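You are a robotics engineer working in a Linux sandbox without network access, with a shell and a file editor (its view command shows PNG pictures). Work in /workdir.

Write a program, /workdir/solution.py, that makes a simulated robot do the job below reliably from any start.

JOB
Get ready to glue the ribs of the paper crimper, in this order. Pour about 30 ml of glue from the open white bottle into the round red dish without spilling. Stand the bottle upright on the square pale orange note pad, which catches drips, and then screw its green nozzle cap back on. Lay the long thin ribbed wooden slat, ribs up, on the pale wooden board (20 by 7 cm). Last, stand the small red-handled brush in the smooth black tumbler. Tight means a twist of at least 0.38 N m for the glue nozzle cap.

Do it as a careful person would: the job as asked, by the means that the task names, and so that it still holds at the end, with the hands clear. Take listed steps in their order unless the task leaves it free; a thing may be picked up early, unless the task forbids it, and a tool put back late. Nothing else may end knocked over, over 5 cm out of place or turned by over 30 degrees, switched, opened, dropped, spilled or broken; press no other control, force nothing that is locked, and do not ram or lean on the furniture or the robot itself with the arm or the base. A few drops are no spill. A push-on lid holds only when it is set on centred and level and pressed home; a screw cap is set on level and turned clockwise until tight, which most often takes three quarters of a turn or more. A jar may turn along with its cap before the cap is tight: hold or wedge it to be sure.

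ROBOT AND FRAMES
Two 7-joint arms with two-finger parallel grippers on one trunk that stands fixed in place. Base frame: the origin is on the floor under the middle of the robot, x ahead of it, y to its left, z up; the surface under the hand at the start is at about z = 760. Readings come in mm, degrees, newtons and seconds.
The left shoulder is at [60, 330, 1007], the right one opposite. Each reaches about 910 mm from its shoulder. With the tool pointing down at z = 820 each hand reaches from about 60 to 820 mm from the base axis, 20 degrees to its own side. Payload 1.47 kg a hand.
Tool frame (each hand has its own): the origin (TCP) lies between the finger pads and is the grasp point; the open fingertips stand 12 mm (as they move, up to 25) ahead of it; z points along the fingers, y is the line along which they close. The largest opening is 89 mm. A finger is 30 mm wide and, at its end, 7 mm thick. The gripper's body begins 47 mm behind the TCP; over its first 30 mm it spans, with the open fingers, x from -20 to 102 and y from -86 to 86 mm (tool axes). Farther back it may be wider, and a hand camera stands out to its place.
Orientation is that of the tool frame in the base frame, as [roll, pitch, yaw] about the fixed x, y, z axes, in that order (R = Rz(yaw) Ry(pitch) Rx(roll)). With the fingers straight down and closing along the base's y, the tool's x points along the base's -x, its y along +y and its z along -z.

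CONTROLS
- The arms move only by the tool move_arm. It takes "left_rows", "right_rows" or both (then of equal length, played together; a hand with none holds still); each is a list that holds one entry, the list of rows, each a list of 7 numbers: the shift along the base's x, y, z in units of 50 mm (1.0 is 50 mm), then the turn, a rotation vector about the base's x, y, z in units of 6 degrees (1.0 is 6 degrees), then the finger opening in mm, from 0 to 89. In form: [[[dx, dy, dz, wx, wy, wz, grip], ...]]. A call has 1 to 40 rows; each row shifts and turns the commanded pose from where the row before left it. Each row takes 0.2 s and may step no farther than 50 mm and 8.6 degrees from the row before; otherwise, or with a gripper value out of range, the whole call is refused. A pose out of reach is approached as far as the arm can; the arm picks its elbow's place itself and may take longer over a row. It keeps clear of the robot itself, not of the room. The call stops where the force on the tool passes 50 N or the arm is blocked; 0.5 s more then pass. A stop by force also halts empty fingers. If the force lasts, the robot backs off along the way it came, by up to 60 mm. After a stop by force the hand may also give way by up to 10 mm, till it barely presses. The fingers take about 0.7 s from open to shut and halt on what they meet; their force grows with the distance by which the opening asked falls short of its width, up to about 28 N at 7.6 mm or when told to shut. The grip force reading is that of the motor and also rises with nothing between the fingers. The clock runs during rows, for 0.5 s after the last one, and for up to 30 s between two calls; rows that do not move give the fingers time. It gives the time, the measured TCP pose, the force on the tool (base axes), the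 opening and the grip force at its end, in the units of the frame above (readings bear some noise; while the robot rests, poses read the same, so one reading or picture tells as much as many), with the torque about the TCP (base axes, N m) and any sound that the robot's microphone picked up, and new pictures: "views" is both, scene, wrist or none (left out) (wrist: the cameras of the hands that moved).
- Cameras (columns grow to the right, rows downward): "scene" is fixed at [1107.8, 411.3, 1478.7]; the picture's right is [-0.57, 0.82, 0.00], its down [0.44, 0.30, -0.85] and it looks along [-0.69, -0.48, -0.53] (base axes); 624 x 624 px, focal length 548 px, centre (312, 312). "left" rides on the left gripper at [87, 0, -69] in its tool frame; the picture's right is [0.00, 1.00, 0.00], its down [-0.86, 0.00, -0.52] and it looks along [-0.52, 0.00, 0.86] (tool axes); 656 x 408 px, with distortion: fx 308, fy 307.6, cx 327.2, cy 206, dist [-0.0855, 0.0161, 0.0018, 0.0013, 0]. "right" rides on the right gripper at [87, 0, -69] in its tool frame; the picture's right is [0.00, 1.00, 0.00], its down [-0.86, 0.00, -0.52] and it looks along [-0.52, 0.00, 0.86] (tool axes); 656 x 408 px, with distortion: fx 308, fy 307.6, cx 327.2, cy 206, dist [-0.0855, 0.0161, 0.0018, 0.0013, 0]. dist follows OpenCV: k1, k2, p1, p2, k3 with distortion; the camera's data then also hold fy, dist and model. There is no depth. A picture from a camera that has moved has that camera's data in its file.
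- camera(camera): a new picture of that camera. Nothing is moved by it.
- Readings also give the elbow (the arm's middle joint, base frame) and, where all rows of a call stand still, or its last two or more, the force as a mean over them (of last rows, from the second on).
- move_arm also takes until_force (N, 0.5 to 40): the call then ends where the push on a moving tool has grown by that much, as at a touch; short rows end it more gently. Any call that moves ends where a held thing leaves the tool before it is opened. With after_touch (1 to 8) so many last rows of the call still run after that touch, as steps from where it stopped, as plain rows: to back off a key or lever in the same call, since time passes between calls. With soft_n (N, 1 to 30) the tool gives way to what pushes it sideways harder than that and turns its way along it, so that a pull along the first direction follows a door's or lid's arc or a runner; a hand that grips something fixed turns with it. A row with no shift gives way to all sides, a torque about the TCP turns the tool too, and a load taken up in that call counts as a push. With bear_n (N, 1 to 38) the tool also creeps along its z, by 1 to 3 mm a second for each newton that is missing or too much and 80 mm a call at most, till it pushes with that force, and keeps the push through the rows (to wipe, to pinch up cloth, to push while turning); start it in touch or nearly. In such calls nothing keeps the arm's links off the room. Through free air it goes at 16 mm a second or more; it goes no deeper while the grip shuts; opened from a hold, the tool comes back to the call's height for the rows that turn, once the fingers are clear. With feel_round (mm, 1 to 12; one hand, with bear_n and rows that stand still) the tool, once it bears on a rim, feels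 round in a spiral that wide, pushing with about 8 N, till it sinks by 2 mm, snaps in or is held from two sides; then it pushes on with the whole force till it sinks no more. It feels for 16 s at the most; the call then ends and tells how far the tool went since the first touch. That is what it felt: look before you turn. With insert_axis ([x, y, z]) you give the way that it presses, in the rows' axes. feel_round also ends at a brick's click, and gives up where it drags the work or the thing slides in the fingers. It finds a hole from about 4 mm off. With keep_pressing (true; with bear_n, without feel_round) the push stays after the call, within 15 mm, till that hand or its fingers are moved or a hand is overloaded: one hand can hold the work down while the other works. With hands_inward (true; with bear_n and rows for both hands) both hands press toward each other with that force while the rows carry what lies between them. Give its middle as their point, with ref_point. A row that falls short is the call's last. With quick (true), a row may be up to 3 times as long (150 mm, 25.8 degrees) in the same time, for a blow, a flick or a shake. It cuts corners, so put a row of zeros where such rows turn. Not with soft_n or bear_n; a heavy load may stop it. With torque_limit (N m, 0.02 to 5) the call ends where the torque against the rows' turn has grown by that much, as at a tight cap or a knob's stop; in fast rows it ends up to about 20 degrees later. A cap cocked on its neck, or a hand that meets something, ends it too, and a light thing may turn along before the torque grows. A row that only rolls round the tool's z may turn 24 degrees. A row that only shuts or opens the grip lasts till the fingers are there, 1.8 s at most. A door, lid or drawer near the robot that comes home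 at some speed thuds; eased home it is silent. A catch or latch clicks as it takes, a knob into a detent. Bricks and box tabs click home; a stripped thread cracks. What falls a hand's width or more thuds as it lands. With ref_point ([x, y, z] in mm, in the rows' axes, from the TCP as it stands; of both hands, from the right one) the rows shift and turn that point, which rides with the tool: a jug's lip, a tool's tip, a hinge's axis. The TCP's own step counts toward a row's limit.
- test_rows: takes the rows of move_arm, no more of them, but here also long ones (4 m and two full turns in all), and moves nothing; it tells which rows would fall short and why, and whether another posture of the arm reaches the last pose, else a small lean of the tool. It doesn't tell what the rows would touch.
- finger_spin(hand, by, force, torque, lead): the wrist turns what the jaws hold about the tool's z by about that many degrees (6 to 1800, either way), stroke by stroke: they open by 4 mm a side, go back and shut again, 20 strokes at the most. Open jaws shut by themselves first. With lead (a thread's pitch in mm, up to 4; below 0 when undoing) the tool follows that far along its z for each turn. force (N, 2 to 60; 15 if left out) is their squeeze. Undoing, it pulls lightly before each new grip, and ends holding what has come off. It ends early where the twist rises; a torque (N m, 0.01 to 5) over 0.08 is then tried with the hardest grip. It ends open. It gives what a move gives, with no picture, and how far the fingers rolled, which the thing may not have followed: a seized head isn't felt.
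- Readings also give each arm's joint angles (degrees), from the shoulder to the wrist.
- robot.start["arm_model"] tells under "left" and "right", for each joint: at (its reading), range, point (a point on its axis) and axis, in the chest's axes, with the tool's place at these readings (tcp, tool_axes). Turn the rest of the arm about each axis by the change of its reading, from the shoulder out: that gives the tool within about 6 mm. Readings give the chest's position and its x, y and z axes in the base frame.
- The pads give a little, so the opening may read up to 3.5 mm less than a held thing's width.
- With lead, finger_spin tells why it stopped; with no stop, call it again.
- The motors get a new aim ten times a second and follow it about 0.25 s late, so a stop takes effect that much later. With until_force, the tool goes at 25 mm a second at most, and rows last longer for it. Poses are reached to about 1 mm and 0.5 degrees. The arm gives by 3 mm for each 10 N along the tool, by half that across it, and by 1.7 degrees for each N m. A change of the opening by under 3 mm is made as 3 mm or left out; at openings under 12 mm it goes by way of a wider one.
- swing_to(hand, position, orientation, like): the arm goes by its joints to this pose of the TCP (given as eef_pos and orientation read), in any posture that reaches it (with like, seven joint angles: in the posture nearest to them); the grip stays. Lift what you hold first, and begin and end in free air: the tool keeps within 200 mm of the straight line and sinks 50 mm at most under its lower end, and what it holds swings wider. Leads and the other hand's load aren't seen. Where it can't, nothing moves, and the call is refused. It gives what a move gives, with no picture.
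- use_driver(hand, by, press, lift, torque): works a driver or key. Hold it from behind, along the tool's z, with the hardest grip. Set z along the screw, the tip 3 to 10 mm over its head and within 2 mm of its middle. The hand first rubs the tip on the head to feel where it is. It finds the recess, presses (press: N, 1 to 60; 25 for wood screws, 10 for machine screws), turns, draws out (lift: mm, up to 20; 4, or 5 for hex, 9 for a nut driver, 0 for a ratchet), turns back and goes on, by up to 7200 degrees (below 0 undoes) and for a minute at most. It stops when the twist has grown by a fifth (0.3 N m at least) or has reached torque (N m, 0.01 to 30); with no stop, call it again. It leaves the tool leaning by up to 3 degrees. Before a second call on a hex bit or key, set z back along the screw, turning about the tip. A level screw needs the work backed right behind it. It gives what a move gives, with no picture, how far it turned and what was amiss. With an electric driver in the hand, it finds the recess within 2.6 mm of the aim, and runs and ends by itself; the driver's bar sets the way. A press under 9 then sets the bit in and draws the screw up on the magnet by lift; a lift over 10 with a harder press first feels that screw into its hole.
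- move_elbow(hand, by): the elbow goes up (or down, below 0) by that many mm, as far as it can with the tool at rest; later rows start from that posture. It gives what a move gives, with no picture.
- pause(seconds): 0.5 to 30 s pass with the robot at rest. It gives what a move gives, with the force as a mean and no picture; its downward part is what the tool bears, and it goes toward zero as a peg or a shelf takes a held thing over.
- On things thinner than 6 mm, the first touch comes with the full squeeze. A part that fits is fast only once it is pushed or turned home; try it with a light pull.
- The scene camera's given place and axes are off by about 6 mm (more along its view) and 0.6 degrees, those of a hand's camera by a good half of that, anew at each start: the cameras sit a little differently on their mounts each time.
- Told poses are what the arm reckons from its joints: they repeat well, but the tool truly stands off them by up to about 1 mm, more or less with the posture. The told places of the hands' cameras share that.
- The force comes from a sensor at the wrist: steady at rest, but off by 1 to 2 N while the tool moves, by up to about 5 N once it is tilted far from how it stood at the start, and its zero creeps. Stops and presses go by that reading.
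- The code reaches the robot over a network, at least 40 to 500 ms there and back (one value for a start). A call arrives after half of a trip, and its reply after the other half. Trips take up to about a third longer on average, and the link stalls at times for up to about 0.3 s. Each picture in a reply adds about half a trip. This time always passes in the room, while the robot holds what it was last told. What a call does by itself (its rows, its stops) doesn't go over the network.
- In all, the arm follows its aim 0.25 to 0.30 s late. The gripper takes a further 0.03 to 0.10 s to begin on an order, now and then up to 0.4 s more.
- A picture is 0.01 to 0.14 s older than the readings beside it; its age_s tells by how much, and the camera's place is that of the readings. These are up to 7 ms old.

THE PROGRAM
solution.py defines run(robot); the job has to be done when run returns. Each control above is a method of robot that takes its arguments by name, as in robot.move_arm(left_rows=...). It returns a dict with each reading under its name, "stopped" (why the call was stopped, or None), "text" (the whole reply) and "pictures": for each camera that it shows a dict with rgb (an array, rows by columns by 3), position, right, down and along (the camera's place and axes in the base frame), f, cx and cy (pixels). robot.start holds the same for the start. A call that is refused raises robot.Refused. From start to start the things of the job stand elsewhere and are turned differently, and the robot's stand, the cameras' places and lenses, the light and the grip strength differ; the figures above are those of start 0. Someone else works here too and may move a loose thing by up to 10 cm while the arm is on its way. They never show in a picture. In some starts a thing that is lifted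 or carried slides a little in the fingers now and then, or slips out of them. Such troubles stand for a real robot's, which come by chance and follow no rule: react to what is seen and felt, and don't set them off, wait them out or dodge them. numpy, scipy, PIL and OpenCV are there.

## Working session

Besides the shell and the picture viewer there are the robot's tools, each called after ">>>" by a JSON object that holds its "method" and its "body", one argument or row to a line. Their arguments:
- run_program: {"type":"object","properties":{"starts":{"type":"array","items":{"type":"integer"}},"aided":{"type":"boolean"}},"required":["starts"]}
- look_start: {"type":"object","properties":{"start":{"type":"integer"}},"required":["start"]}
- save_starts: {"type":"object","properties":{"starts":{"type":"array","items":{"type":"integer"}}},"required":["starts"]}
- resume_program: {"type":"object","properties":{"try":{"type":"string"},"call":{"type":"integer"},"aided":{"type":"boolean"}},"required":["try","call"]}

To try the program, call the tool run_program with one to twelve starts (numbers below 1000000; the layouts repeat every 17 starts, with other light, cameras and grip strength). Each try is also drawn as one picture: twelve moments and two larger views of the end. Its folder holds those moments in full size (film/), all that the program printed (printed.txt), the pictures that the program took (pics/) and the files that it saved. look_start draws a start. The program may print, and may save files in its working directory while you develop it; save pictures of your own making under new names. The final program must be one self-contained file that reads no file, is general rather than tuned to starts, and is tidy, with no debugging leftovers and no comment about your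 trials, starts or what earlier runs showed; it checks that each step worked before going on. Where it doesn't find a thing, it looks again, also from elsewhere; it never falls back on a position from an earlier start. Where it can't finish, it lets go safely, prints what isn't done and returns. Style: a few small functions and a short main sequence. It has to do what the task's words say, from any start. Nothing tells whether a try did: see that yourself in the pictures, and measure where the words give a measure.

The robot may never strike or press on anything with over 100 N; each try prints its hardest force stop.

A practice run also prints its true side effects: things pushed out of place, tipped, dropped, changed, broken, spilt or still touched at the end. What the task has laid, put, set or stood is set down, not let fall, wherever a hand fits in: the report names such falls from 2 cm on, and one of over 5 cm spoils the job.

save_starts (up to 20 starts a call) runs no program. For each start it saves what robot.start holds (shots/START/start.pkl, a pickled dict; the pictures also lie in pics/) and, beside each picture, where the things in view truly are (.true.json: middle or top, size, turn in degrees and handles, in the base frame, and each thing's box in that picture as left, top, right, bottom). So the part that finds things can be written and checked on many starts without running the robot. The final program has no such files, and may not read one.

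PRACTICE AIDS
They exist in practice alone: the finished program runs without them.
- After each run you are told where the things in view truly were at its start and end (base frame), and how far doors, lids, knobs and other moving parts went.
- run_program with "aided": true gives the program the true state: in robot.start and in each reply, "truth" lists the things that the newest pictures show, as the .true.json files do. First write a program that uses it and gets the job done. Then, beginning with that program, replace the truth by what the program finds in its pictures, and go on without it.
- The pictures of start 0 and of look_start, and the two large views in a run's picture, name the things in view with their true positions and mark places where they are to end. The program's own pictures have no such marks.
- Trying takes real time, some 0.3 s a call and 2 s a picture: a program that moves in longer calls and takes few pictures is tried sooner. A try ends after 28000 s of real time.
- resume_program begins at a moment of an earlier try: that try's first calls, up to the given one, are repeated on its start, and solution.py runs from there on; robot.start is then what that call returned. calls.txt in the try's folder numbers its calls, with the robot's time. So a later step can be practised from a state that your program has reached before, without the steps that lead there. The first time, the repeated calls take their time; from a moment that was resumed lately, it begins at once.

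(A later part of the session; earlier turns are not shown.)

```bash
cd /workdir && cat src/c_bot.py src/d_vision.py
```

```text
# ---------------------------------------------------------------- driving the robot

Thing = namedtuple("Thing", "foot yaw")
POSTS = {"bottle": [(29, 90), (15, 158)], "cap": [(15, 46)], "dish": [(45, 46)], "tumbler": [(37, 125)]}


class Bot:
    """The robot with its newest readings and what it knows of the things on the table."""

    def __init__(self, robot):
        self.robot, self.reading = robot, dict(robot.start)
        self.arms = {hand: Arm(robot.start, hand) for hand in HANDS}
        self.grip = {hand: OPEN for hand in HANDS}
        self.things = {}
        self.clutter = lambda points: np.full(points.shape[:-1], 999.0)

    def call(self, control, **arguments):
        reply = getattr(self.robot, control)(**arguments)
        self.reading.update(reply)
        return reply

    def pose(self, hand):
        axes = Rotation.from_euler("xyz", self.reading[hand + "_orientation"], degrees=True).as_matrix()
        return np.array(self.reading[hand + "_eef_pos"], float), axes

    def joints(self, hand):
        return np.array(self.reading[hand + "_joint angles"], float)

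    def width(self, hand):
        return self.reading[hand + "_width"]

    def posts(self, names):
        return [(*self.things[name].foot[:2], radius, self.things[name].foot[2] + height)
                for name in names if name in self.things for radius, height in POSTS[name]]

    def rows(self, hand, poses, step, turn):
        rows, poses = [], [self.pose(hand)] + list(poses)
        for (p0, r0), (p1, r1) in zip(poses, poses[1:]):
            shift, spin = p1 - p0, turn_between(r0, r1)
            count = int(max(length(shift) / step, length(spin) / turn)) + 1
            rows += [[*(shift / count / 50).tolist(), *(spin / count / 6).tolist(), float(self.grip[hand])]] * count
        return rows

    def move(self, hand, *poses, step=40, turn=8, **options):
        """Moves along straight legs. Without options, not arriving is trouble."""
        rows = self.rows(hand, poses, step, turn)
        for first in range(0, len(rows), 40):
            reply = self.call("move_arm", **{hand + "_rows": [rows[first:first + 40]]}, **options)
            if reply["stopped"]:
                break
        position, axes = self.pose(hand)
        if not options and (length(position - poses[-1][0]) > 8 or length(turn_between(axes, poses[-1][1])) > 4):
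            raise Trouble(f"the {hand} hand did not arrive: {reply['stopped']}")
        return reply

    def shift(self, hand, by, **options):
        position, axes = self.pose(hand)
        return self.move(hand, (position + by, axes), **options)

    def jaws(self, hand, opening):
        self.grip[hand] = opening
        self.call("move_arm", **{hand + "_rows": [[[0, 0, 0, 0, 0, 0, float(opening)]]]})
        return self.width(hand)

    def picture(self, camera):
        return self.call("camera", camera=camera)["pictures"][camera]

    def plans(self, hands, route, options, swing=True, count=600, **how):
        """The ways to follow a route with one of these hands, the best first."""
        found = [Plan(cost, hand, choice, first, last) for hand in hands
                 for cost, choice, first, last in Planner(self, hand, **how).search(route, options, swing, count)]
        if not found:
            raise Trouble("no way found that is in reach and clear")
        return sorted(found, key=lambda plan: plan.cost)

    def swing(self, hand, pose, joints):
        angles = Rotation.from_matrix(pose[1]).as_euler("xyz", degrees=True)
        self.call("swing_to", hand=hand, position=pose[0].tolist(), orientation=angles.tolist(), like=joints.tolist())

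    def begin(self, hands, route, options, **how):
        """Swings the best hand to the beginning of a route; gives that hand and the route's poses."""
        for plan in self.plans(hands, route, options, **how)[:8]:
            poses = route(**plan.choice)["poses"]
            try:
                self.swing(plan.hand, poses[0], plan.joints)
            except self.robot.Refused:
                continue
            return plan, poses
        raise Trouble("the arm cannot swing there")

# ---------------------------------------------------------------- seeing

FEATURES = ("green", "red", "black", "white", "orange", "pale", "brown")
MARGIN = 30
AREA = ((210, 830), (-470, 470))


def ramp(value, start, end):
    return ((value - start) / (end - start)).clip(0, 1)


def tones(rgb, blur):
    """Brightness, redness and blueness on a log scale, so that their contrasts do not depend on the light."""
    r, g, b = cv2.split(np.log(cv2.GaussianBlur(rgb, (0, 0), blur) + 12))
    return (r + g + b) / 3, r - g, b - g


def features(rgb, blur):
    """For each of the FEATURES a picture in which 1 is a clear contrast, and one of where the colour fits."""
    light, red, blue = tones(rgb, blur)
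    return [(2.5 * ramp(red, 0.1, -0.4) * ramp(blue, 0.1, -0.1) * ramp(light, 2.9, 3.2), 1),
            (2.5 * ramp(red, 0.15, 0.7), 1),
            (3 * ramp(light, 5.0, 3.2) * ramp(abs(red), 0.5, 0.25), 1),
            (7 * blue, ramp(blue, -0.65, -0.5) * ramp(abs(red), 0.3, 0.2)),
            (7 * (light + blue), ramp(abs(red - 0.26), 0.16, 0.1) * ramp(abs(blue + 0.42), 0.25, 0.15) * ramp(light, 4.2, 4.6)),
            (7 * (light + blue), ramp(abs(red - 0.11), 0.14, 0.1) * ramp(abs(blue + 0.45), 0.25, 0.15) * ramp(light, 4.2, 4.6)),
            (12 * red - 3 * light, ramp(abs(red - 0.22), 0.17, 0.1) * ramp(abs(blue + 0.58), 0.3, 0.18) * ramp(light, 4.2, 4.5))]


def fingertip(opening):
    return 25.5 - 13.5 * (opening / OPEN) ** 2.5


class View:
    """An undistorted picture and its camera. What the fingers hide, and all beyond the frame, reads as NaN."""

    def __init__(self, picture, correction=0.0, hand_pose=None, opening=OPEN):
        height, width = picture["rgb"].shape[:2]
        lens = np.array([[picture["f"], 0, picture["cx"]], [0, picture.get("fy", picture["f"]), picture["cy"]], [0, 0, 1]])
        wider = lens + [[0, 0, MARGIN], [0, 0, MARGIN], [0, 0, 0]]
        maps = cv2.initUndistortRectifyMap(lens, np.array(picture.get("dist", [0.0] * 5)), None, wider,
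                                           (width + 2 * MARGIN, height + 2 * MARGIN), cv2.CV_32FC1)
        self.rgb = cv2.remap(picture["rgb"].astype(np.float32), *maps, cv2.INTER_LINEAR, borderMode=cv2.BORDER_REPLICATE)
        self.position, self.focal = np.array(picture["position"]) + correction, picture["f"]
        self.matrix = wider @ np.array([picture[axis] for axis in ("right", "down", "along")])
        hidden = ((maps[0] < 0) | (maps[0] > width - 1) | (maps[1] < 0) | (maps[1] > height - 1)).astype(np.uint8)
        for side in (1, -1) if hand_pose else ():
            tip = fingertip(opening) + 1
            corners = np.array([(x, side * (opening / 2 + y), tip + z) for x in (-16, 16)
                                for y, z in ((0, 0), (9, 0), (0, -70), (17, -33), (60, -80))])
            outline = self.project(hand_pose[0] + corners @ hand_pose[1].T)
            cv2.fillConvexPoly(hidden, cv2.convexHull(outline.astype(np.int32)), 1)
        hidden[[0, -1]] = 1
        self.veil, self.stacks = np.where(hidden, np.nan, 0).astype(np.float32), {}

    def project(self, points):
        rays = (points - self.position) @ self.matrix.T
        return (rays[..., :2] / rays[..., 2:].clip(1e-3)).clip(-5000, 5000).astype(np.float32)

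    def read(self, image, points):
        """What an image of this view shows at the points (rows by columns by 3)."""
        return cv2.remap(image + self.veil, self.project(points), None, cv2.INTER_LINEAR, borderValue=np.nan)

    def contrasts(self, model, positions, axes, spread):
        """For each pose and edge of a model, from -1 to 1, how clearly the edge shows; NaN where it is hidden."""
        blur = 0.7 if spread < 2.5 else 1.8
        if blur not in self.stacks:
            layers = [(image + self.veil, np.broadcast_to(np.float32(fits), image.shape)) for image, fits in features(self.rgb, blur)]
            self.stacks[blur] = [np.vstack(images) for images in zip(*layers)]
        eyes = turned(np.swapaxes(axes, -1, -2), self.position - positions)
        front, back = (eyes @ normal.T > (model.point * normal).sum(1) for normal in (model.front, model.back))
        shown = np.flatnonzero((front != back).any(0))
        if not len(shown):
            return np.zeros((len(positions), 0))
        part, rows = Model(*(field[shown] for field in model)), len(self.veil)
        cameras = np.concatenate([self.matrix @ axes, ((positions - self.position) @ self.matrix.T)[..., None]], 2)

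        def read(stack, offset):
            points = np.c_[part.point + column(offset) * part.outward, np.ones(len(shown))].astype(np.float32)
            u, v, depth = (cameras[:, i].astype(np.float32) @ points.T for i in range(3))
            depth = depth.clip(1e-3)
            v = (v / depth).clip(0, rows - 1) + np.float32(part.feature * rows)
            return cv2.remap(self.stacks[blur][stack], (u / depth).clip(-2, 5000), v, cv2.INTER_LINEAR, borderValue=np.nan)

        inward, outward = np.minimum(part.room, spread + 1.2 * length(eyes).mean() / self.focal).T
        contrast = np.tanh(read(0, -inward) - read(0, outward))
        return np.where((front != back)[:, shown], np.minimum(contrast, 1.2 * read(1, -inward) - 0.2), np.nan)


# ---------------------------------------------------------------- models

Model = namedtuple("Model", "point outward front back room feature")
Model.__doc__ = """Points on edges. One shows where just one of its two faces (front, back: their normals) is
turned to the camera. Its feature is then higher inside than outside, within the room that it has on either side."""


def edges(feature, point, outward, front=UP, back=0 * UP, room=(9, 9)):
    point = np.reshape(point, (-1, 3)).astype(float)
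    vectors = [np.broadcast_to(vector, point.shape) for vector in (outward, front, back)]
    return Model(point, *vectors, np.tile(room, (len(point), 1)), np.full(len(point), FEATURES.index(feature)))


def join(*models):
    return Model(*(np.concatenate(parts) for parts in zip(*models)))


def line(feature, start, end, count, outward, **how):
    return edges(feature, np.linspace(start, end, count), outward, **how)


def oval(reach, z, count=24, offset=0):
    """Points round an ellipse with these half axes, and its normals."""
    around = level((np.arange(count) + offset) * 360 / count)
    a, b = np.broadcast_to(reach, 2)
    normals = around * [b, a, 0]
    return around * [a, b, 0] + z * UP, normals / column(length(normals))


def box(a, b, z):
    """Points round a rectangle with these half sides, and its normals."""
    sides = [(level(turn), level(turn + 90), *((a, b) if turn % 180 == 0 else (b, a))) for turn in (0, 90, 180, 270)]
    places = [(far * normal + along * across + z * UP, normal) for normal, across, far, half in sides
              for along in np.linspace(3 - half, half - 3, int(half / 12) + 4)]
    return tuple(np.array(places).transpose(1, 0, 2))


def crease(feature, section, below, above, **how):
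    """The outline where two faces meet all round; below and above are the elevations of their normals."""
    points, normals = section
    front, back = (np.cos(angle) * normals + np.sin(angle) * UP for angle in np.radians([below, above]))
    return edges(feature, points, normals, front, back, **how)


def flanks(feature, reaches, heights, **how):
    """The outline at the sides of a round body whose half axes change evenly between two heights."""
    parts = []
    for share in np.linspace(0.2, 0.8, 2 + int(np.ptp(heights) / 30)):
        reach, z = (np.multiply(pair[0], 1 - share) + np.multiply(pair[1], share) for pair in (reaches, heights))
        slope = (np.mean(reaches[0]) - np.mean(reaches[1])) / np.ptp(heights)
        parts.append(edges(feature, *oval(reach, z), *(oval(reach, z, offset=half)[1] + slope * UP for half in (-0.5, 0.5)), **how))
    return join(*parts)


def drum(feature, radius, low, high, **how):
    return join(crease(feature, oval(radius, low), -90, 0, **how), crease(feature, oval(radius, high), 0, 90, **how),
                flanks(feature, (radius, radius), (low, high), **how))


def mirrored(feature, start, end, count, outward=(0, 1, 0), **how):
    """A straight edge and its mirror image at the other side of y = 0."""
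    return join(*(line(feature, flip * start, flip * end, count, flip * outward, **how) for flip in np.array([[1, 1, 1], [1, -1, 1]])))


def band(feature, reach, low, high):
    return join(*(edges(feature, oval(reach, z)[0], way * UP, oval(reach, z)[1] - 0.3 * UP, room=(6, 9)) for z, way in ((low, -1), (high, 1))))


def hoop(feature, outer, inner, low, high):
    """A flat ring round a neck that hides its far part."""
    points, normals = oval(outer, (low + high) / 2)
    how = {"front": normals + UP, "room": ((outer - inner) / 2, 9)}
    rise = (high - low) / 2 * UP
    return join(edges(feature, points - rise / 2, normals - 0.3 * UP, **how), edges(feature, points * [inner / outer, inner / outer, 1] + rise / 2, 0.3 * UP - normals, **how))


BODY = (29, 20)
RING = hoop("green", 15.2, 11.5, 108, 110.5)
MODELS = {
    "bottle": join(RING, band("green", BODY, 54, 69), crease("white", oval(BODY, 2), -90, 0), crease("white", oval(BODY, 77), 0, 20),
                   flanks("white", (BODY, BODY), (0, 53)), flanks("white", (BODY, (17.5, 12)), (74, 106))),
    "cap": join(drum("green", 14.5, 0, 15.5), flanks("green", (3.8, 1.3), (26, 46), room=(2, 9))),
    "dish": join(crease("red", oval(42, 1), -90, 0), flanks("red", (41, 45.5), (0, 46)), edges("white", *oval(42.5, 46.5)),
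                 edges("red", *oval(45.5, 46), room=(1.5, 9))),
    "pad": edges("orange", *box(38, 38, 10)),
    "tumbler": join(crease("black", oval(36.3, 125, 36), 0, 90), flanks("black", (34, 36.3), (50, 125))),
    "board": edges("pale", *box(100, 30, 12)),
    "slat": join(mirrored("brown", (-120, 7.8, 4), (120, 7.8, 4), 16, room=(1.5, 9)),
                 mirrored("brown", (-112, 1.5, 4), (112, 1.5, 4), 8, room=(1.5, 1.7)),
                 mirrored("brown", (-105, 4.8, 4), (105, 4.8, 4), 10, (0, -1, 0), room=(1.5, 1.7)),
                 *(line("brown", (end * 124, -6.3, 4), (end * 124, 6.3, 4), 3, (end, 0, 0)) for end in (1, -1))),
    "brush": join(mirrored("red", (-78, 2.9, 4), (-40, 4.8, 5), 4, room=(3, 9)), mirrored("red", (-28, 5, 5), (28, 4.3, 5), 5, room=(3, 9)),
                  *(line("red", (x, -1.5, 6), (x, 1.5, 6), 3, (np.sign(x), 0, 0)) for x in (-82, 33)),
                  *(line("white", (x, -4, 8), (x, 4, 8), 3, (np.sign(x - 47), 0, 0)) for x in (33, 61))),
}
YAWS = {"bottle": (180, 45), "pad": (90, 10), "board": (180, 6), "slat": (180, 4), "brush": (360, 8)}
FINGER_MODEL = join(*(mirrored("black", start, end, 8, outward, front=[1, 0, 0], room=(2, 9)) for start, end, outward in (
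    ((15, 45.5, 9.7), (15, 50.5, 9.7), (0.7, 0, 0.7)), ((12.5, 44.4, 9.7), (-11.5, 44.4, 9.7), (0, -0.7, 0.7)),
    ((-14.6, 44.4, 7), (-14.6, 44.4, -17), (-0.7, -0.7, 0)), ((15, 51.4, 8), (15, 51.4, -5), (0.7, 0.7, 0)))))


# ---------------------------------------------------------------- fitting

Fit = namedtuple("Fit", "position axes score count")
DOUBT = 20


def match(views, model, positions, axes, spread):
    """How well a model shows at each of these poses (1 is perfect, 0 not at all), and by how many points."""
    total, count = np.zeros(len(positions)), np.zeros(len(positions))
    for view in views:
        off_centre = abs(view.project(positions) - np.divide(view.veil.shape[::-1], 2))
        near = np.flatnonzero((off_centre < (450, 320)).all(1) | (len(positions) < 999))
        for i in np.array_split(near, len(near) // 2000 + 1) if len(near) else ():
            contrasts = view.contrasts(model, positions[i], axes[i], spread)
            total[i] += np.nansum(contrasts, 1)
            count[i] += np.isfinite(contrasts).sum(1)
    return total / (count + DOUBT), count


def refine(views, model, pose, reach, rounds=9, count=160):
    """The best pose near this one; reach is how far to look, in shifts along and turns about the model's axes."""
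    def poses(steps):
        return pose[0] + steps[:, :3] @ pose[1].T, pose[1] @ turn_matrix(steps[:, 3:])

    reach, cloud = np.array(reach, float), RANDOM.normal(0, 0.5, (5 * count, 6))
    for spread in np.geomspace(np.clip(reach[:3].max() / 2, 1, 4), 0.3, rounds):
        score = match(views, model, *poses(cloud * reach), spread)[0] - 0.01 * (cloud ** 2).sum(1)
        best = cloud[np.argsort(-score)[:12]]
        cloud = best[RANDOM.integers(6, size=count)] + RANDOM.normal(0, 0.2, (count, 12)) @ (best - best.mean(0))
        cloud += RANDOM.normal(0, 0.01, cloud.shape)
    positions, axes = poses(best[:5].mean(0, keepdims=True) * reach)
    return Fit(positions[0], axes[0], *(value[0] for value in match(views, model, positions, axes, 0.8)))


def polish(views, model, pose, turn):
    """Cameras disagree by a few mm, so each view gets a fit of its own, and these are pooled."""
    fits = [refine([view], model, pose, (4, 4, 0, 0, 0, turn), 6) for view in views]
    evidence = np.array([fit.score * (fit.count + DOUBT) for fit in fits])
    weights, count = evidence.clip(0.01) ** 2, sum(fit.count for fit in fits)
    position = np.average([fit.position for fit in fits], 0, weights)
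    axes = Rotation.from_matrix([fit.axes for fit in fits]).mean(weights).as_matrix()
    return Fit(position, axes, evidence.sum() / (count + DOUBT), count)


def upright(yaw):
    return np.stack([level(yaw), level(yaw + 90), 0 * level(yaw) + UP], -1)


def find(views, name, area=AREA, z=TABLE):
    """The best fit of a thing that stands or lies in its usual way within an area."""
    model, (period, step) = MODELS[name], YAWS.get(name, (0, 0))
    bold = Model(*(field[model.room[:, 1] > 4] for field in model))
    grids = np.meshgrid(np.arange(*area[0], 7.0), np.arange(*area[1], 7.0), [z], np.arange(0, period, step) if step else [0])
    guesses = np.stack(grids, -1).reshape(-1, 4)
    for part, spread, keep in ((Model(*(field[::3] for field in bold)), 4, 6000), (bold, 4, 1000), (model, 2, 1000)):
        guesses = guesses + RANDOM.uniform(-0.5, 0.5, guesses.shape) * [7, 7, 0, step]
        score = match(views, part, guesses[:, :3], upright(guesses[:, 3]), spread)[0]
        best = guesses[np.argsort(-score)[:min(keep, len(score) // 10)]]
        guesses = np.repeat(best, 8, 0)
    fits = []
    while len(best) and len(fits) < 4:
        fit = refine(views, model, (best[0, :3], upright(best[0, 3])), (np.ptp(model.point[:, 0]) / 8 + 4, 8, 0, 0, 0, step))
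        fits.append(polish(views, model, fit, step / 3) if len(views) > 1 else fit)
        same = (abs((best[:, :3] - fit.position) @ fit.axes) < model.point.max(0) + 5).all(1)
        best = best[1:][~(same & (level(best[:, 3]) @ fit.axes[:, 0] > 0.9 if period > 180 else same))[1:]]
    return max(fits, key=lambda fit: fit.score) if not DEBUG else sorted(fits, key=lambda fit: -fit.score)


# ---------------------------------------------------------------- other things on the table

CELL, CORNER, CELLS = 7.0, np.array([120.0, -700.0, TABLE]), (120, 200, 30)


def clutter_distance(views, posts):
    """A function that gives the distance of points from things that stand up from the table, save the posts.

    A place is taken if no view sees bare table through it, and two see something where another sees table."""
    places = CORNER + CELL * np.stack(np.indices(CELLS), -1)
    strange = []
    for view in views:
        light, red, blue = tones(view.rgb, 1.2)
        wood, glare = (abs(red - 0.16) < 0.19) & (blue < -0.2) & (light > 4.0), (light > 5.35) & (abs(red) < 0.15)
        strange.append(np.float32(~wood & ~glare))
    bare = ndimage.binary_erosion(np.any([view.read(image, places[:, :, 0]) == 0 for view, image in zip(views, strange)], 0))
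    taken = np.zeros(CELLS, bool)
    for k in range(3, 22):
        seen = np.array([view.read(image, places[:, :, k]) for view, image in zip(views, strange)])
        grounds = [view.position + (places[:, :, k] - view.position) / (1 - k * CELL / (view.position[2] - TABLE)) for view in views]
        behind = np.array([ndimage.map_coordinates(bare, ((ground - CORNER) / CELL)[..., :2].transpose(2, 0, 1), order=0) for ground in grounds])
        possible = ~(seen < 0.5).any(0) & (seen > 0.5).any(0) & (post_gap(places[:, :, 0], posts) > 25)
        sure = ndimage.binary_opening(possible & (((seen > 0.5) & behind).sum(0) >= 2), np.ones((2, 2)))
        taken[:, :, :k + 1] |= ndimage.binary_dilation(sure, np.ones((3, 3)), 16, possible)[..., None]
    field = CELL * (ndimage.distance_transform_edt(~taken) - 0.5) if taken.any() else np.full(CELLS, 999.0)
    if DEBUG: DEBUG.append(taken)
    return lambda points: ndimage.map_coordinates(field, np.moveaxis((points - CORNER) / CELL, -1, 0), order=1, cval=999.0)


DEBUG = []
```

```bash
cd /workdir && cat src/routes.py src/dev_log.py src/x1.py src/x2.py
```

```text
# ---------------------------------------------------------------- routes

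BOTTLE_HEIGHTS, BOTTLE_REACH = [0, 72, 108, 109, 126], [29, 29, 13, 15, 11.5]
BOTTLE_TOP, BOTTLE_GRIP = 126, 56
TURNS = np.arange(-150, 151, 10)
HEADINGS = np.arange(-180, 180, 10)


def approach(position, axes, back):
    """The poses that lead from high above, and then along the fingers, to a grasp."""
    before = position - back * axes[..., 2]
    return [(at_height(before, np.maximum(before[..., 2], HOVER)), axes), (before, axes), (position, axes)]


def balls_along(centre, direction, places, radii):
    """Spheres along a held thing, in the tool frame."""
    centres = centre[..., None, :] + column(places) * direction[..., None, :]
    return np.concatenate([centres, np.broadcast_to(column(radii), centres.shape[:-1] + (1,))], -1)


def pour_pose(dish, heading, pitch, tilt, grip=BOTTLE_GRIP):
    """The bottle's lip is over the dish's middle, as low as the dish's rim and the table allow."""
    heights = np.arange(BOTTLE_TOP + 1)
    bulge = np.interp(heights, BOTTLE_HEIGHTS, BOTTLE_REACH) - BOTTLE_REACH[-1]
    sine, cosine = np.sin(np.radians(tilt)), np.cos(np.radians(tilt))
    behind = (BOTTLE_TOP - heights) * sine - bulge * cosine + 4
    below = (BOTTLE_TOP - heights) * cosine + bulge * sine
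    lip = np.max(np.clip(58 + 55 - behind, 25, 58) + below)
    ahead = level(heading)
    axis, front = cosine * UP + sine * ahead, cosine * ahead - sine * UP
    position = dish - 4 * ahead + lip * UP - (BOTTLE_TOP - grip) * axis - BOTTLE_REACH[-1] * front
    return position, attitude(heading, pitch + tilt)


def bottle_route(bottle, dish, pad):
    def route(side, skew, pitch, to_dish, to_pad):
        heading = bottle.yaw + side + skew
        grasp, axes, high = bottle.foot + BOTTLE_GRIP * UP, attitude(heading, pitch), TABLE + 200
        pour = [pour_pose(dish.foot, heading + to_dish, pitch, tilt) for tilt in (0, 45, 75, 108)]
        over_dish = (at_height(pour[0][0], high), pour[0][1])
        leave = approach(pad.foot + (10 + BOTTLE_GRIP) * UP, attitude(heading + to_dish + to_pad, pitch), 70)[::-1]
        poses = approach(grasp, axes, 100) + [(at_height(grasp, high), axes), over_dish] + pour[1:]
        poses += [pour[1], over_dish, (at_height(leave[0][0], high), leave[0][1])] + leave
        upward = turned(np.swapaxes(axes, -1, -2), UP)
        load = balls_along(0 * upward, upward, [-30, 10, 55], [29, 29, 16])
        return {"poses": poses, "load": (range(3, 12), load),
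                "dislike": (skew / 25) ** 2 + abs(pitch - 25) / 30 + (abs(to_dish) + abs(to_pad)) / 600}
    return route, {"side": [0, 180], "skew": np.arange(-40, 41, 5), "pitch": [20, 25, 30, 35], "to_dish": TURNS, "to_pad": TURNS}


def hold_route(bottle):
    def route(side, skew, pitch):
        heading = bottle.yaw + side + skew
        grasp = bottle.foot + 45 * UP - 8 * level(heading)
        return {"poses": approach(grasp, attitude(heading, pitch), 90), "dislike": (skew / 12) ** 2 + (pitch - 12) / 10}
    return route, {"side": [0, 180], "skew": np.arange(-20, 21, 5), "pitch": [12, 15, 18, 22, 26]}


def pinch_route(point):
    def route(heading):
        return {"poses": approach(point, attitude(heading, 90), 110)}
    return route, {"heading": HEADINGS}


def screw_route(top, stroke):
    def route(heading):
        poses = approach(top + 20 * UP, attitude(heading, 90), 30)
        return {"poses": poses + [(top + 5 * UP, attitude(heading - turn, 90)) for turn in (0, stroke)]}
    return route, {"heading": HEADINGS}


def slat_route(slat, board):
    def route(side, along, lean, end, slide, high):
        heading, goal = slat.yaw + side, board.yaw + end
        grasp = slat.foot + 24 * UP + column(along) * level(heading)
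        place = board.foot + 36 * UP + column(along + slide) * level(goal)
        poses = approach(grasp, attitude(heading, 90 + lean), 170)
        leave = approach(place, attitude(goal, 90 + lean), 40)[::-1]
        poses += [(at_height(grasp, TABLE + high), poses[-1][1]), (at_height(place, TABLE + high), leave[0][1])] + leave
        lengthwise = turned(np.swapaxes(poses[2][1], -1, -2), level(heading))
        load = balls_along(22 * UP - column(along) * lengthwise, lengthwise, np.linspace(-135, 135, 10), 11)
        return {"poses": poses, "load": (range(3, 6), load),
                "dislike": (along / 60) ** 2 + (lean / 8) ** 2 + (slide / 25) ** 2 + high / 500}
    return route, {"side": [0, 180], "along": np.arange(-80, 81, 10), "lean": [0, 0, 0, -6, 6, -12, 12], "end": [0, 180],
                   "slide": [0, 0, 0, -15, 15, -30, 30], "high": [70, 120, 170, 215]}


def brush_route(brush, tumbler):
    """brush.yaw points from the handle to the bristles."""
    def route(side, lean, heading):
        grasp = brush.foot + 52 * level(brush.yaw) + 24 * UP
        axes = attitude(brush.yaw + side, 90 + np.where(side == 0, lean, -lean))
        standing = attitude(heading, lean) * np.where(column(side) == 0, [1, 1, 1], [-1, -1, 1])[..., None, :]
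        place = tumbler.foot + 145 * UP - 19 * standing[..., 2]
        poses = approach(grasp, axes, 130) + [(at_height(grasp, TABLE + 290), axes), (place + 145 * UP, standing), (place, standing)]
        poses += approach(place, standing, 50)[1::-1]
        lengthwise = turned(np.swapaxes(axes, -1, -2), level(brush.yaw))
        load = balls_along(19 * UP + 0 * lengthwise, lengthwise, np.linspace(-130, 20, 6), 10)
        return {"poses": poses, "load": (range(3, 6), load), "dislike": abs(lean - 10) / 20}
    return route, {"side": [0, 180], "lean": [0, 5, 10, 15, 20, 25], "heading": HEADINGS}


import pickle, time, traceback
NAMES={'white glue bottle':'bottle','glue nozzle cap':'cap','glue dish':'dish','sticky notes':'pad','three-rib crimper slat':'slat','scrap board':'board','glue brush':'brush','black tumbler':'tumbler'}
LOG=[]; TRUTH={}
def note(rep):
    t=rep.get('truth')
    if t:
        for x in (t['things'] if isinstance(t,dict) else t): TRUTH[NAMES.get(x['name'],x['name'])]=x
def snap(bot,cam,tag):
    rep=bot.call('camera',camera=cam); note(rep)
    p=rep['pictures'][cam]
    LOG.append(dict(tag=tag,cam=cam,pic=p,truth={k:dict(v) for k,v in TRUTH.items()},reading={k:v for k,v in bot.reading.items() if k not in('pictures','truth','text','arm_model')}))
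    return p
def true_things(bot):
    for n in NAMES.values():
        if n in TRUTH:
            x=TRUTH[n]; bot.things[n]=Thing(np.array([*x['centre'][:2],x['foot_top_z'][0]]),x.get('yaw',0))
def show(tag,bot,h):
    r=bot.reading
    print(tag,h,'t',r['time'],r[h+'_eef_pos'],r[h+'_orientation'],'F',r[h+'_contact_force'],'T',r[h+'_torque'],'w',r[h+'_width'],r[h+'_grip_force'],'q',r[h+'_joint angles'],r['stopped'],[l for l in r['text'].split('\n') if not l.startswith(('left','right','time','chest'))])
def dump(): pickle.dump(LOG,open('log.pkl','wb'))

def go_to(bot,hand,position,pitch,headings=(-20,-10,0,10,20)):
    def route(heading): return {'poses':[(np.array(position,float),attitude(heading,pitch))],'dislike':abs(heading)/30}
    bot.begin([hand],route,{'heading':list(headings)},count=200)
def park(bot,hand):
    go_to(bot,hand,[330,500*bot.arms[hand].sign,1100],90)
def survey(bot):
    for x,y in((290,260),(460,150),(640,170)):
        for hand in HANDS:
            go_to(bot,hand,[x,y*bot.arms[hand].sign,1030],60); snap(bot,hand,'survey')
    snap(bot,'scene','survey')
def cap_test(bot):
    t=bot.things; bottle=t['bottle']
    def hold(side,skew,pitch):
        heading=bottle.yaw+side+skew
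        return {"poses":approach(bottle.foot+52*UP-10*level(heading),attitude(heading,pitch),90),"dislike":(skew/12)**2+abs(pitch-15)/3}
    opts={"side":[0,180],"skew":np.arange(-20,21,5),"pitch":[12,15,18]}
    holder=bot.plans(HANDS,hold,opts,handled='bottle')[0].hand; capper=other_hand(holder)
    plan,poses=bot.begin([capper],*pinch_route(t['cap'].foot+26.5*UP),opening=60,handled='cap')
    snap(bot,capper,'cap hover'); bot.grip[capper]=60; bot.move(capper,poses[1]); snap(bot,capper,'cap pre')
    bot.move(capper,poses[2],step=25); snap(bot,capper,'cap at'); bot.jaws(capper,0); show('cap grip',bot,capper); snap(bot,capper,'cap grip')
    bot.move(capper,poses[0]); snap(bot,capper,'cap held'); print(TRUTH['cap']); t.pop('cap'); park(bot,capper)
    plan,poses=bot.begin([holder],hold,opts,handled='bottle'); print(plan)
    snap(bot,holder,'bottle hover'); bot.move(holder,poses[1]); snap(bot,holder,'bottle pre'); bot.move(holder,poses[2],step=25)
    snap(bot,holder,'bottle at'); bot.jaws(holder,0); show('hold',bot,holder); snap(bot,holder,'bottle grip'); print(TRUTH['bottle']); true_things(bot); t.pop('cap',None)
    top=t['bottle'].foot+(126+26.5)*UP
    hh=bottle.yaw+plan.choice['side']+plan.choice['skew']
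    def screw(side):
        return {'poses':approach(top+10*UP,attitude(hh+side,90),80)+[(top+10*UP,attitude(hh+side+d,90)) for d in(45,-45)]}
    plan,poses=bot.begin([capper],screw,{'side':[0,180]},opening=32,handled='bottle'); print(plan)
    snap(bot,capper,'neck high'); bot.move(capper,poses[2],step=20); show('over',bot,capper)
    snap(bot,capper,'neck near'); snap(bot,holder,'neck near'); snap(bot,'scene','neck near'); print(TRUTH['cap'],TRUTH['bottle'])
    bot.move(capper,poses[3]); show('start',bot,capper); snap(bot,holder,'neck start')
    bot.shift(capper,-30*UP,step=2,until_force=4); show('touch',bot,capper); show('touch',bot,holder); snap(bot,holder,'neck touch'); snap(bot,capper,'neck touch'); print(TRUTH['cap'],TRUTH['bottle'])
    for k in range(7):
        p,R=bot.pose(capper)
        bot.move(capper,(p,attitude(hh+plan.choice['side']-45,90)),turn=6,bear_n=5,torque_limit=0.5); show(f'stroke{k}',bot,capper)
        stop=bot.reading['stopped']; snap(bot,holder,'stroke'); print(TRUTH['cap'],TRUTH['bottle'])
        bot.jaws(capper,38)
        if stop: break
        bot.move(capper,(bot.pose(capper)[0],attitude(hh+plan.choice['side']+45,90))); show('back',bot,capper); bot.jaws(capper,0); show('regrip',bot,capper)
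    bot.move(capper,(bot.pose(capper)[0],attitude(hh+plan.choice['side'],90)))
    bot.jaws(capper,50); bot.shift(capper,100*UP); snap(bot,holder,'capped'); snap(bot,capper,'capped'); park(bot,capper)
    bot.jaws(holder,OPEN); p,R=bot.pose(holder); bot.move(holder,*approach(p,R,90)[1::-1]); snap(bot,holder,'capped far'); print(TRUTH['cap'],TRUTH['bottle']); park(bot,holder)
    true_things(bot); t.pop('cap',None)
def slat_test(bot):
    t=bot.things
    plan,poses=bot.begin(HANDS,*slat_route(t['slat'],t['board']),opening=45); h=plan.hand; print(plan)
    bot.grip[h]=OPEN; snap(bot,h,'slat hover'); bot.move(h,poses[1]); snap(bot,h,'slat pre'); bot.grip[h]=36
    bot.move(h,(poses[2][0]+8*UP,poses[2][1]),step=30); snap(bot,h,'slat near'); show('near',bot,h)
    bot.shift(h,-16*UP,step=2,until_force=3); show('touch',bot,h)
    bot.shift(h,1.5*UP); show('backed',bot,h); bot.jaws(h,0); show('grip',bot,h); snap(bot,h,'slat grip')
    low=bot.pose(h)[0][2]
    bot.move(h,poses[3],step=25); show('lift',bot,h); snap(bot,h,'slat held'); print(TRUTH['slat'])
    bot.move(h,poses[4],step=30); snap(bot,h,'slat over'); print(TRUTH['slat'])
    bot.move(h,(at_height(poses[5][0],low+18),poses[5][1]),step=25); bot.shift(h,-14*UP,step=2,until_force=2); show('down',bot,h); print(low)
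    bot.jaws(h,40); bot.move(h,*poses[6:]); bot.jaws(h,OPEN); snap(bot,h,'slat laid'); print(TRUTH['slat'],TRUTH['board']); park(bot,h)
def brush_test(bot):
    t=bot.things
    plan,poses=bot.begin(HANDS,*brush_route(t['brush'],t['tumbler']),opening=45,into='tumbler'); h=plan.hand; print(plan)
    snap(bot,h,'brush hover'); bot.move(h,poses[1]); snap(bot,h,'brush pre'); bot.grip[h]=36
    bot.move(h,(poses[2][0]+10*UP,poses[2][1]),step=30); snap(bot,h,'brush near')
    bot.shift(h,-16*UP,step=2,until_force=3); show('touch',bot,h)
    bot.shift(h,2.5*UP); bot.jaws(h,0); show('grip',bot,h); snap(bot,h,'brush grip')
    bot.move(h,poses[3]); snap(bot,h,'brush held'); print(TRUTH['brush'])
    bot.move(h,poses[4]); snap(bot,h,'brush over'); snap(bot,'scene','brush over'); print(TRUTH['brush'])
    bot.move(h,(poses[5][0]+20*UP,poses[5][1]),step=25); snap(bot,h,'brush in'); bot.shift(h,-28*UP,step=2,until_force=2); show('down',bot,h); snap(bot,'scene','brush in'); print(TRUTH['brush'])
    bot.jaws(h,50); bot.move(h,*poses[6:]); bot.jaws(h,OPEN); snap(bot,h,'brush stood'); print(TRUTH['brush'],TRUTH['tumbler']); park(bot,h)
def run(robot):
    bot=Bot(robot); note(robot.start); true_things(bot)
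    survey(bot); true_things(bot)
    for h in HANDS: park(bot,h)
    for f in(cap_test,slat_test,brush_test):
        try: f(bot)
        except Exception:
            traceback.print_exc(); print(traceback.format_exc())
            for h in HANDS:
                try: bot.jaws(h,60); bot.shift(h,UP*(HOVER-bot.pose(h)[0][2]).clip(0)); bot.jaws(h,OPEN); park(bot,h)
                except Exception: print(traceback.format_exc())
    dump()

def go_to(bot,hand,position,pitch,headings=(-20,-10,0,10,20)):
    def route(heading): return {'poses':[(np.array(position,float),attitude(heading,pitch))],'dislike':abs(heading)/30}
    bot.begin([hand],route,{'heading':list(headings)},count=200)
def park(bot,hand):
    go_to(bot,hand,[330,500*bot.arms[hand].sign,1100],90)
def survey(bot):
    for x,y in((640,170),(480,150),(330,250)):
        for hand in HANDS:
            go_to(bot,hand,[x,y*bot.arms[hand].sign,1030],60); snap(bot,hand,'survey')
    snap(bot,'scene','survey')
def run(robot):
    bot=Bot(robot); note(robot.start); true_things(bot)
    for c in('left','right'):
        LOG.append(dict(tag='start',cam=c,pic=robot.start['pictures'][c],truth={k:dict(v) for k,v in TRUTH.items()},reading={k:v for k,v in bot.reading.items() if k not in('pictures','truth','text','arm_model')}))
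    survey(bot); dump()
```

```bash
cd /workdir && cat dev/v0.py dev/g1.py dev/fake.py dev/p2.py dev/v10.py dev/v2.py dev/lg.py dev/mont.py; ls runs; cat dev/e4.py
```

```text
import sys,glob,time,pickle; sys.path.insert(0,'/workdir/dev')
from fake import source
from lg import load
from mont import mont
exec(source('a_geometry','b_planner','c_bot','d_vision')); DEBUG.append(0)
np.set_printoptions(precision=2,suppress=True,linewidth=160)
def hand_pose(e,h=None):
    h=h or e['cam']; r=e['reading']
    return np.array(r[h+'_eef_pos'],float),Rotation.from_euler('xyz',r[h+'_orientation'],degrees=True).as_matrix()
def mount(e):
    pose=hand_pose(e); f=refine([View(e['pic'])],FINGER_MODEL,pose,(6,6,6,0,0,0),rounds=12)
    return pose[1].T@(pose[0]-f.position),f.score
def view(e,corr=None):
    if e['cam']=='scene': return View(e['pic'])
    pose=hand_pose(e)
    return View(e['pic'],0. if corr is None else pose[1]@corr[e['cam']],pose,e['reading'][e['cam']+'_width'])
def true_pose(t): return np.array([*t['centre'][:2],t['foot_top_z'][0]]),upright(t['yaw'])
def draw(v,model,pose,size=None,zoom=3,text=''):
    eye=pose[1].T@(v.position-pose[0]); s=((eye-model.point)*model.front).sum(1)>0; b=((eye-model.point)*model.back).sum(1)>0
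    px=v.project(pose[0]+model.point[s!=b]@pose[1].T); im=v.rgb[:,:,::-1].clip(0,255).astype(np.uint8); im[np.isnan(v.veil)]//=2; im[np.isnan(v.veil),0]+=60
    H,W=im.shape[:2]; ok=(px[:,0]>0)&(px[:,0]<W)&(px[:,1]>0)&(px[:,1]<H)
    if not ok.any(): return np.zeros((size or 300,size or 300,3),np.uint8)
    lo,hi=px[ok].min(0),px[ok].max(0); c=(lo+hi)/2; half=(hi-lo).max()/2+8; size=size or 300; k=size/2/half
    out=cv2.warpAffine(im,np.array([[k,0,size/2-k*c[0]],[0,k,size/2-k*c[1]]]),(size,size),flags=cv2.INTER_CUBIC)
    for p,f in zip(px,model.feature[s!=b]): cv2.circle(out,tuple(((p-c)*k*16+size*8).astype(int)),20,[(255,0,255),(255,255,0),(0,0,255),(255,0,0),(255,0,0),(255,0,0),(255,0,0)][f],-1,cv2.LINE_AA,4)
    cv2.putText(out,text,(3,14),0,0.45,(255,255,255),2);cv2.putText(out,text,(3,14),0,0.45,(0,0,0),1); return out
RUNS=[r.split('/')[-1] for r in sorted(glob.glob('/workdir/runs/007*'))]
def mount(e):
    """camera position in the tool frame"""
    pose=hand_pose(e); f=refine([View(e['pic'])],FINGER_MODEL,pose,(6,6,6,0,0,0),rounds=12)
    return pose[1].T@(np.array(e['pic']['position'])-f.position),f.score
def view(e,corr=None):
    if e['cam']=='scene': return View(e['pic'])
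    pose=hand_pose(e)
    return View(e['pic'],pose[0]+pose[1]@corr[e['cam']]-e['pic']['position'],pose,e['reading'][e['cam']+'_width'])
import os
def mounts(r,L):
    f=f'/workdir/my/mount_{r}.pkl'
    if not os.path.exists(f):
        pickle.dump({h:np.median([mount(e)[0] for e in L if e['cam']==h and e['tag']=='survey'],0) for h in HANDS},open(f,'wb'))
    return pickle.load(open(f,'rb'))
def survey_views(r):
    L=load(r); c=mounts(r,L); return [view(e,c) for e in L if e['tag']=='survey' and e['cam']!='scene'],[e for e in L if e['tag']=='survey'][-1]['truth']
def best_view(V,m,pose):
    return max(V,key=lambda v:np.isfinite(v.contrasts(m,pose[0][None],pose[1][None],0.8)).sum()-length(v.position-pose[0])/50)
from v0 import *
import cam
RIM=join(edges("white",*oval(42.5,46.5,72),room=(1.5,1.5)),edges("red",*oval(45.5,46,72),room=(1.2,9)))
ims=[]
def unwrap(v,foot,az,zs):
    r=np.interp(zs,[4,46],[34.5,41.0]); P=foot+level(az)[None]*r[:,None,None]+zs[:,None,None]*UP
    return P
for name in '038_right 047_right 054_right 064_right 065_left 104_right 113_right 122_right 123_left 160_right 168_right 176_right 177_left 037_left'.split():
    p=cam.load(f'/workdir/runs/005_start12/pics/{name}'); v=View(p)
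    f=refine([v],RIM,(np.array([411,86,760.]),np.eye(3)),(8,8,8,0,0,0),12)
    az=bearing(f.position-v.position)+np.arange(-180,180,1.5); zs=np.arange(56,-8,-0.25); P=unwrap(v,f.position,az,zs)
    im=cv2.remap(v.rgb,v.project(P),None,cv2.INTER_LINEAR)[:,:,::-1].clip(0,255).astype(np.uint8); im=cv2.resize(im,None,fx=1.5,fy=1.5)
    for z in range(0,50,5): y=int((56-z)*6); cv2.line(im,(0,y),(8,y),(255,0,0),1); cv2.line(im,(178,y),(182,y),(255,0,0),1); cv2.putText(im,str(z),(10,y+3),0,0.35,(255,0,0),1)
    cv2.putText(im,name,(100,14),0,0.5,(255,0,0),1); ims.append(im)
    print(name,(f.position-[411,86,760]).round(1),round(f.score,2),(v.position-f.position).round())
mont('/workdir/my/m.png',ims,4)
import sys,pickle,json,time
sys.path.insert(0,'/workdir/dev')
import numpy as np
NAMES={'white glue bottle':'bottle','glue nozzle cap':'cap','glue dish':'dish','sticky notes':'pad','three-rib crimper slat':'slat','scrap board':'board','glue brush':'brush','black tumbler':'tumbler'}
def truth(s):
    T={}
    for c in('scene','left','right'):
        for x in json.load(open(f'/workdir/shots/{s}/pics/000_{c}.true.json'))['things']: T[x['name']]=x
    return T
class Robot:
    class Refused(Exception): pass
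    def __init__(s,n): s.start=pickle.load(open(f'/workdir/shots/{n}/start.pkl','rb'))
def source(*parts):
    return ''.join(open(f'/workdir/src/{p}.py').read() for p in parts)
from fake import *
exec(source('a_geometry','b_planner','c_bot','routes'))
PARK={'left':[ 20,-40,-10,125,-10,80,90],'right':[20,-40,-10,125,-10,80,90]}
def setup(s):
    b=Bot(Robot(s)); T=truth(s)
    for k,n in NAMES.items():
        x=T[k]; b.things[n]=Thing(np.array([*x['centre'][:2],760.]),x['yaw'])
    for h,sg in(('left',1),('right',-1)):
        pl=b.plans([h],lambda hd:{'poses':[(np.array([330,sg*520,1100.]),attitude(hd,90))]},{'hd':[0]},count=200)[0]
        b.reading[h+'_joint angles']=pl.joints
    return b
def show(tag,f):
    t=time.time()
    try:
        pl=f()[0]; print(f'  {tag:6s} {time.time()-t:.1f}s cost {pl.cost:.2f} {pl.hand}',{k:int(v) for k,v in pl.choice.items()},pl.joints.round().astype(int)); return pl
    except Trouble as e: print('  ',tag,'FAIL',time.time()-t)
if __name__=='__main__':
  for s in range(17):
    b=setup(s); t=b.things; print(s)
    pl=show('bottle',lambda:b.plans(HANDS,*bottle_route(t['bottle'],t['dish'],t['pad']),handled='bottle',into='dish',count=1200))
    if pl:
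        c=pl.choice; t['bottle']=Thing(t['pad'].foot+10*UP,t['bottle'].yaw+c['to_dish']+c['to_pad'])
    else: t['bottle']=Thing(t['pad'].foot+10*UP,0)
    pl=show('hold',lambda:b.plans(HANDS,*hold_route(t['bottle']),handled='bottle',count=400))
    if pl:
        o=other_hand(pl.hand)
        show('cap',lambda:b.plans([o],*pinch_route(t['cap'].foot+26*UP),opening=60,handled='cap',count=400))
        keep=dict(b.reading); b.reading[pl.hand+'_joint angles']=pl.last; b.reading[pl.hand+'_width']=40
        cap=t.pop('cap')
        show('screw',lambda:b.plans([o],*screw_route(t['bottle'].foot+130*UP,90),opening=38,handled='bottle',count=400))
        b.reading=keep
    show('slat',lambda:b.plans(HANDS,*slat_route(t['slat'],t['board']),opening=45,count=600))
    for d in(0,180):
        show('brush',lambda:b.plans(HANDS,*brush_route(Thing(t['brush'].foot,t['brush'].yaw+d),t['tumbler']),opening=45,into='tumbler',count=600))
from v0 import *
import fake
E={n:[] for n in MODELS}; ims=[]
for s in range(17):
    pic=fake.Robot(s).start['pictures']['scene']; T={fake.NAMES.get(k,k):v for k,v in fake.truth(s).items()}
    v=View(pic)
    for n in ('pad','tumbler','dish','board','cap','bottle','slat','brush'):
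        tp=true_pose(T[n]); F=find([v],n,[(c-120,c+120) for c in tp[0][:2]]); f=F[0]
        rest=[g.score for g in F if length(g.position-f.position)>30]
        E[n].append([*(f.position-tp[0])[:2],f.score,max(rest or [0])])
        if n in('pad','board') and s<12: ims.append(draw(v,MODELS[n],f,200,text=f'{s} {f.score:.2f}'))
for n in E:
    print(n)
    for k,c in zip(('dx','dy','score','rival'),np.array(E[n]).T): print('  ',f'{k:6s}',c.round(2) if k in('score','rival') else c.round().astype(int))
mont('/workdir/my/m.png',ims,6)
from v0 import *
names=sys.argv[1].split(',') if len(sys.argv)>1 else list(MODELS)
E={n:[] for n in names}; out={}
for r in RUNS+['006_start22','006_start23']:
    V,T=survey_views(r)
    for n in names:
        t0=time.time(); F=find(V,n); f=F[0]; tp=true_pose(T[n])
        if n=='bottle': f=refine(V,MODELS[n],f[:2],(3,3,0,0,0,60))
        d=tp[1].T@(f.position-tp[0]); dy=wrap(bearing(f.axes[:,0])-T[n]['yaw'],YAWS.get(n,(1e-3,))[0])
        rest=[g.score for g in F if length(g.position-tp[0])>(25 if n not in('slat','brush','board') else 150)]
        E[n].append([d[0],d[1],dy,f.score,max(rest or [0]),time.time()-t0])
for n in names:
    e=np.array(E[n]); print(n,'time',e[:,5].mean().round(2))
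    for k,c in zip(('dx','dy','dyaw','score','rival'),e.T):
        if k!='dyaw' or n in YAWS: print('  ',f'{k:6s}',c.round(2 if k in('score','rival') else 1))
import pickle,sys,cv2,glob,numpy as np
sys.path.insert(0,'/workdir/dev')
from mont import mont
def load(run): return pickle.load(open(glob.glob(f'/workdir/runs/{run}*')[0]+'/log.pkl','rb'))
def lab(e,i=None):
    im=e['pic']['rgb'][:,:,::-1].copy(); cv2.putText(im,f"{i} {e['tag']} {e['cam']}",(4,16),0,0.55,(255,0,0),2); return im
if __name__=='__main__':
    L=load(sys.argv[1]); pat=sys.argv[2].split(',')
    sel=[(i,e) for i,e in enumerate(L) if any(p in e['tag'] for p in pat) and e['cam']!='scene']
    mont('/workdir/my/m.png',[lab(e,i) for i,e in sel],int(sys.argv[3]),float(sys.argv[4]))
    if len(sys.argv)>5:
        for i,e in sel: print(i,e['tag'],e['reading']['time'],e['reading'][e['cam']+'_eef_pos'],e['truth'].get(sys.argv[5]))
import sys,cv2,numpy as np
def mont(out,files,cols=3,scale=1.0):
    ims=[cv2.imread(f) if isinstance(f,str) else f for f in files]
    H=max(i.shape[0] for i in ims); W=max(i.shape[1] for i in ims)
    res=[]
    for f,i in zip(files,ims):
        c=np.zeros((H,W,3),np.uint8); c[:i.shape[0],:i.shape[1]]=i
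        if scale!=1: c=cv2.resize(c,None,fx=scale,fy=scale,interpolation=cv2.INTER_AREA if scale<1 else cv2.INTER_CUBIC)
        if isinstance(f,str): cv2.putText(c,f.split('/')[-1][:-4],(4,14),0,0.5,(255,0,0),1)
        res.append(c)
    while len(res)%cols: res.append(res[0]*0)
    cv2.imwrite(out,np.vstack([np.hstack(res[i:i+cols]) for i in range(0,len(res),cols)]))
if __name__=='__main__':
    mont(sys.argv[1],sys.argv[4:],int(sys.argv[2]),float(sys.argv[3]))
002_start0
003_start8
004_start12
005_start12
006_start22
006_start23
007_start34
007_start35
007_start36
007_start37
007_start38
007_start41
007_start42
007_start43
007_start44
007_start45
007_start46
007_start47
def show(tag,r,h='right'):
    print(tag,'t',r['time'],r[h+'_eef_pos'],r[h+'_orientation'],'F',r[h+'_contact_force'],r.get(h+'_mean force'),'T',r[h+'_torque'],'w',r[h+'_width'],r[h+'_grip_force'],'q',r[h+'_joint angles'],r['stopped'], [l for l in r['text'].split('\n') if not l.startswith(('left','right','time','chest'))])
PZ=np.array([0,72,108,109,126.]); PW=np.array([29,29,13,15,11.5])
def pourpose(dish,hd,P,t,G=58,back=12):
    h=np.array([np.cos(np.radians(hd)),np.sin(np.radians(hd)),0])
    R=toolR(hd,P+t); a=np.radians(t)
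    ax=np.cos(a)*UP+np.sin(a)*h; fw=np.cos(a)*h-np.sin(a)*UP
    z=np.linspace(0,126,127); w=np.interp(z,PZ,PW)
    hor=(z-126)*np.sin(a)+(w-11.5)*np.cos(a)-back; ver=(z-126)*np.cos(a)-(w-11.5)*np.sin(a)
    need=np.where(hor>-55,46+12,np.maximum(25,58+(hor+55)*1.0))
    lip=dish-h*back+UP*np.max(need-ver)
    return lip-ax*(126-G)-fw*11.5,R

def weigh(b,robot,g,R):
    W=[]
    for i in range(2):
        b.jaw('right',55); f0=robot.pause(seconds=3)['right_mean force'][2]
        b.jaw('right',0); b.go('right',g+UP*6,R,step=6); f1=robot.pause(seconds=3)['right_mean force'][2]
        b.go('right',g,R,step=6); W+=[f0,f1]
    b.jaw('right',55); W.append(robot.pause(seconds=3)['right_mean force'][2]); b.jaw('right',0)
    print('WEIGH',W,(W[0]+2*W[2]+W[4])/4-(W[1]+W[3])/2,b.truth['white glue bottle'])
def run(robot):
    b=Bot(robot); T=b.truth
    c=np.array([522,-167,760.]); dish=np.array([411,86,760.])
    P=25; R=toolR(30,P); g=c+UP*58; hd=58
    b.grip['right']=0
    weigh(b,robot,g,R)
    first=True
    for tilt,n in [(90,6),(93,6),(96,6)]:
        b.go('right',g+UP*80,R,step=20)
        b.go('right',*pourpose(dish,hd,P,0,back=5),step=35)
        for t in [30,45,60]: r=b.go('right',*pourpose(dish,hd,P,t,back=5),step=25,turn=6)
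        if first:
            r=b.swing('left',[400,300,1000],toolR(-95,30)); r=b.aim('left',dish+UP*10,240,toolR(-95,30)); first=False
            b.pic('left'); b.pic('right')
        b.go('right',*pourpose(dish,hd,P,78,back=5),step=25,turn=5)
        r=b.go('right',*pourpose(dish,hd,P,tilt,back=5),step=25,turn=3); show(f'tilt{tilt}',r)
        for i in range(n):
            r=b.note(robot.pause(seconds=1)); show('rest',r); b.pic('right')
        for t in [75,60]: r=b.go('right',*pourpose(dish,hd,P,t,back=5),step=25,turn=5); show(f'tilt{t}',r)
        b.pic('right'); robot.pause(seconds=4); b.pic('right'); robot.pause(seconds=10); b.pic('right'); b.pic('left')
        for t in [45,30,0]: r=b.go('right',*pourpose(dish,hd,P,t,back=5),step=25,turn=6)
        b.go('right',g+UP*80,R,step=35); b.go('right',g,R,step=20)
        weigh(b,robot,g,R)
        b.pic('left')
```

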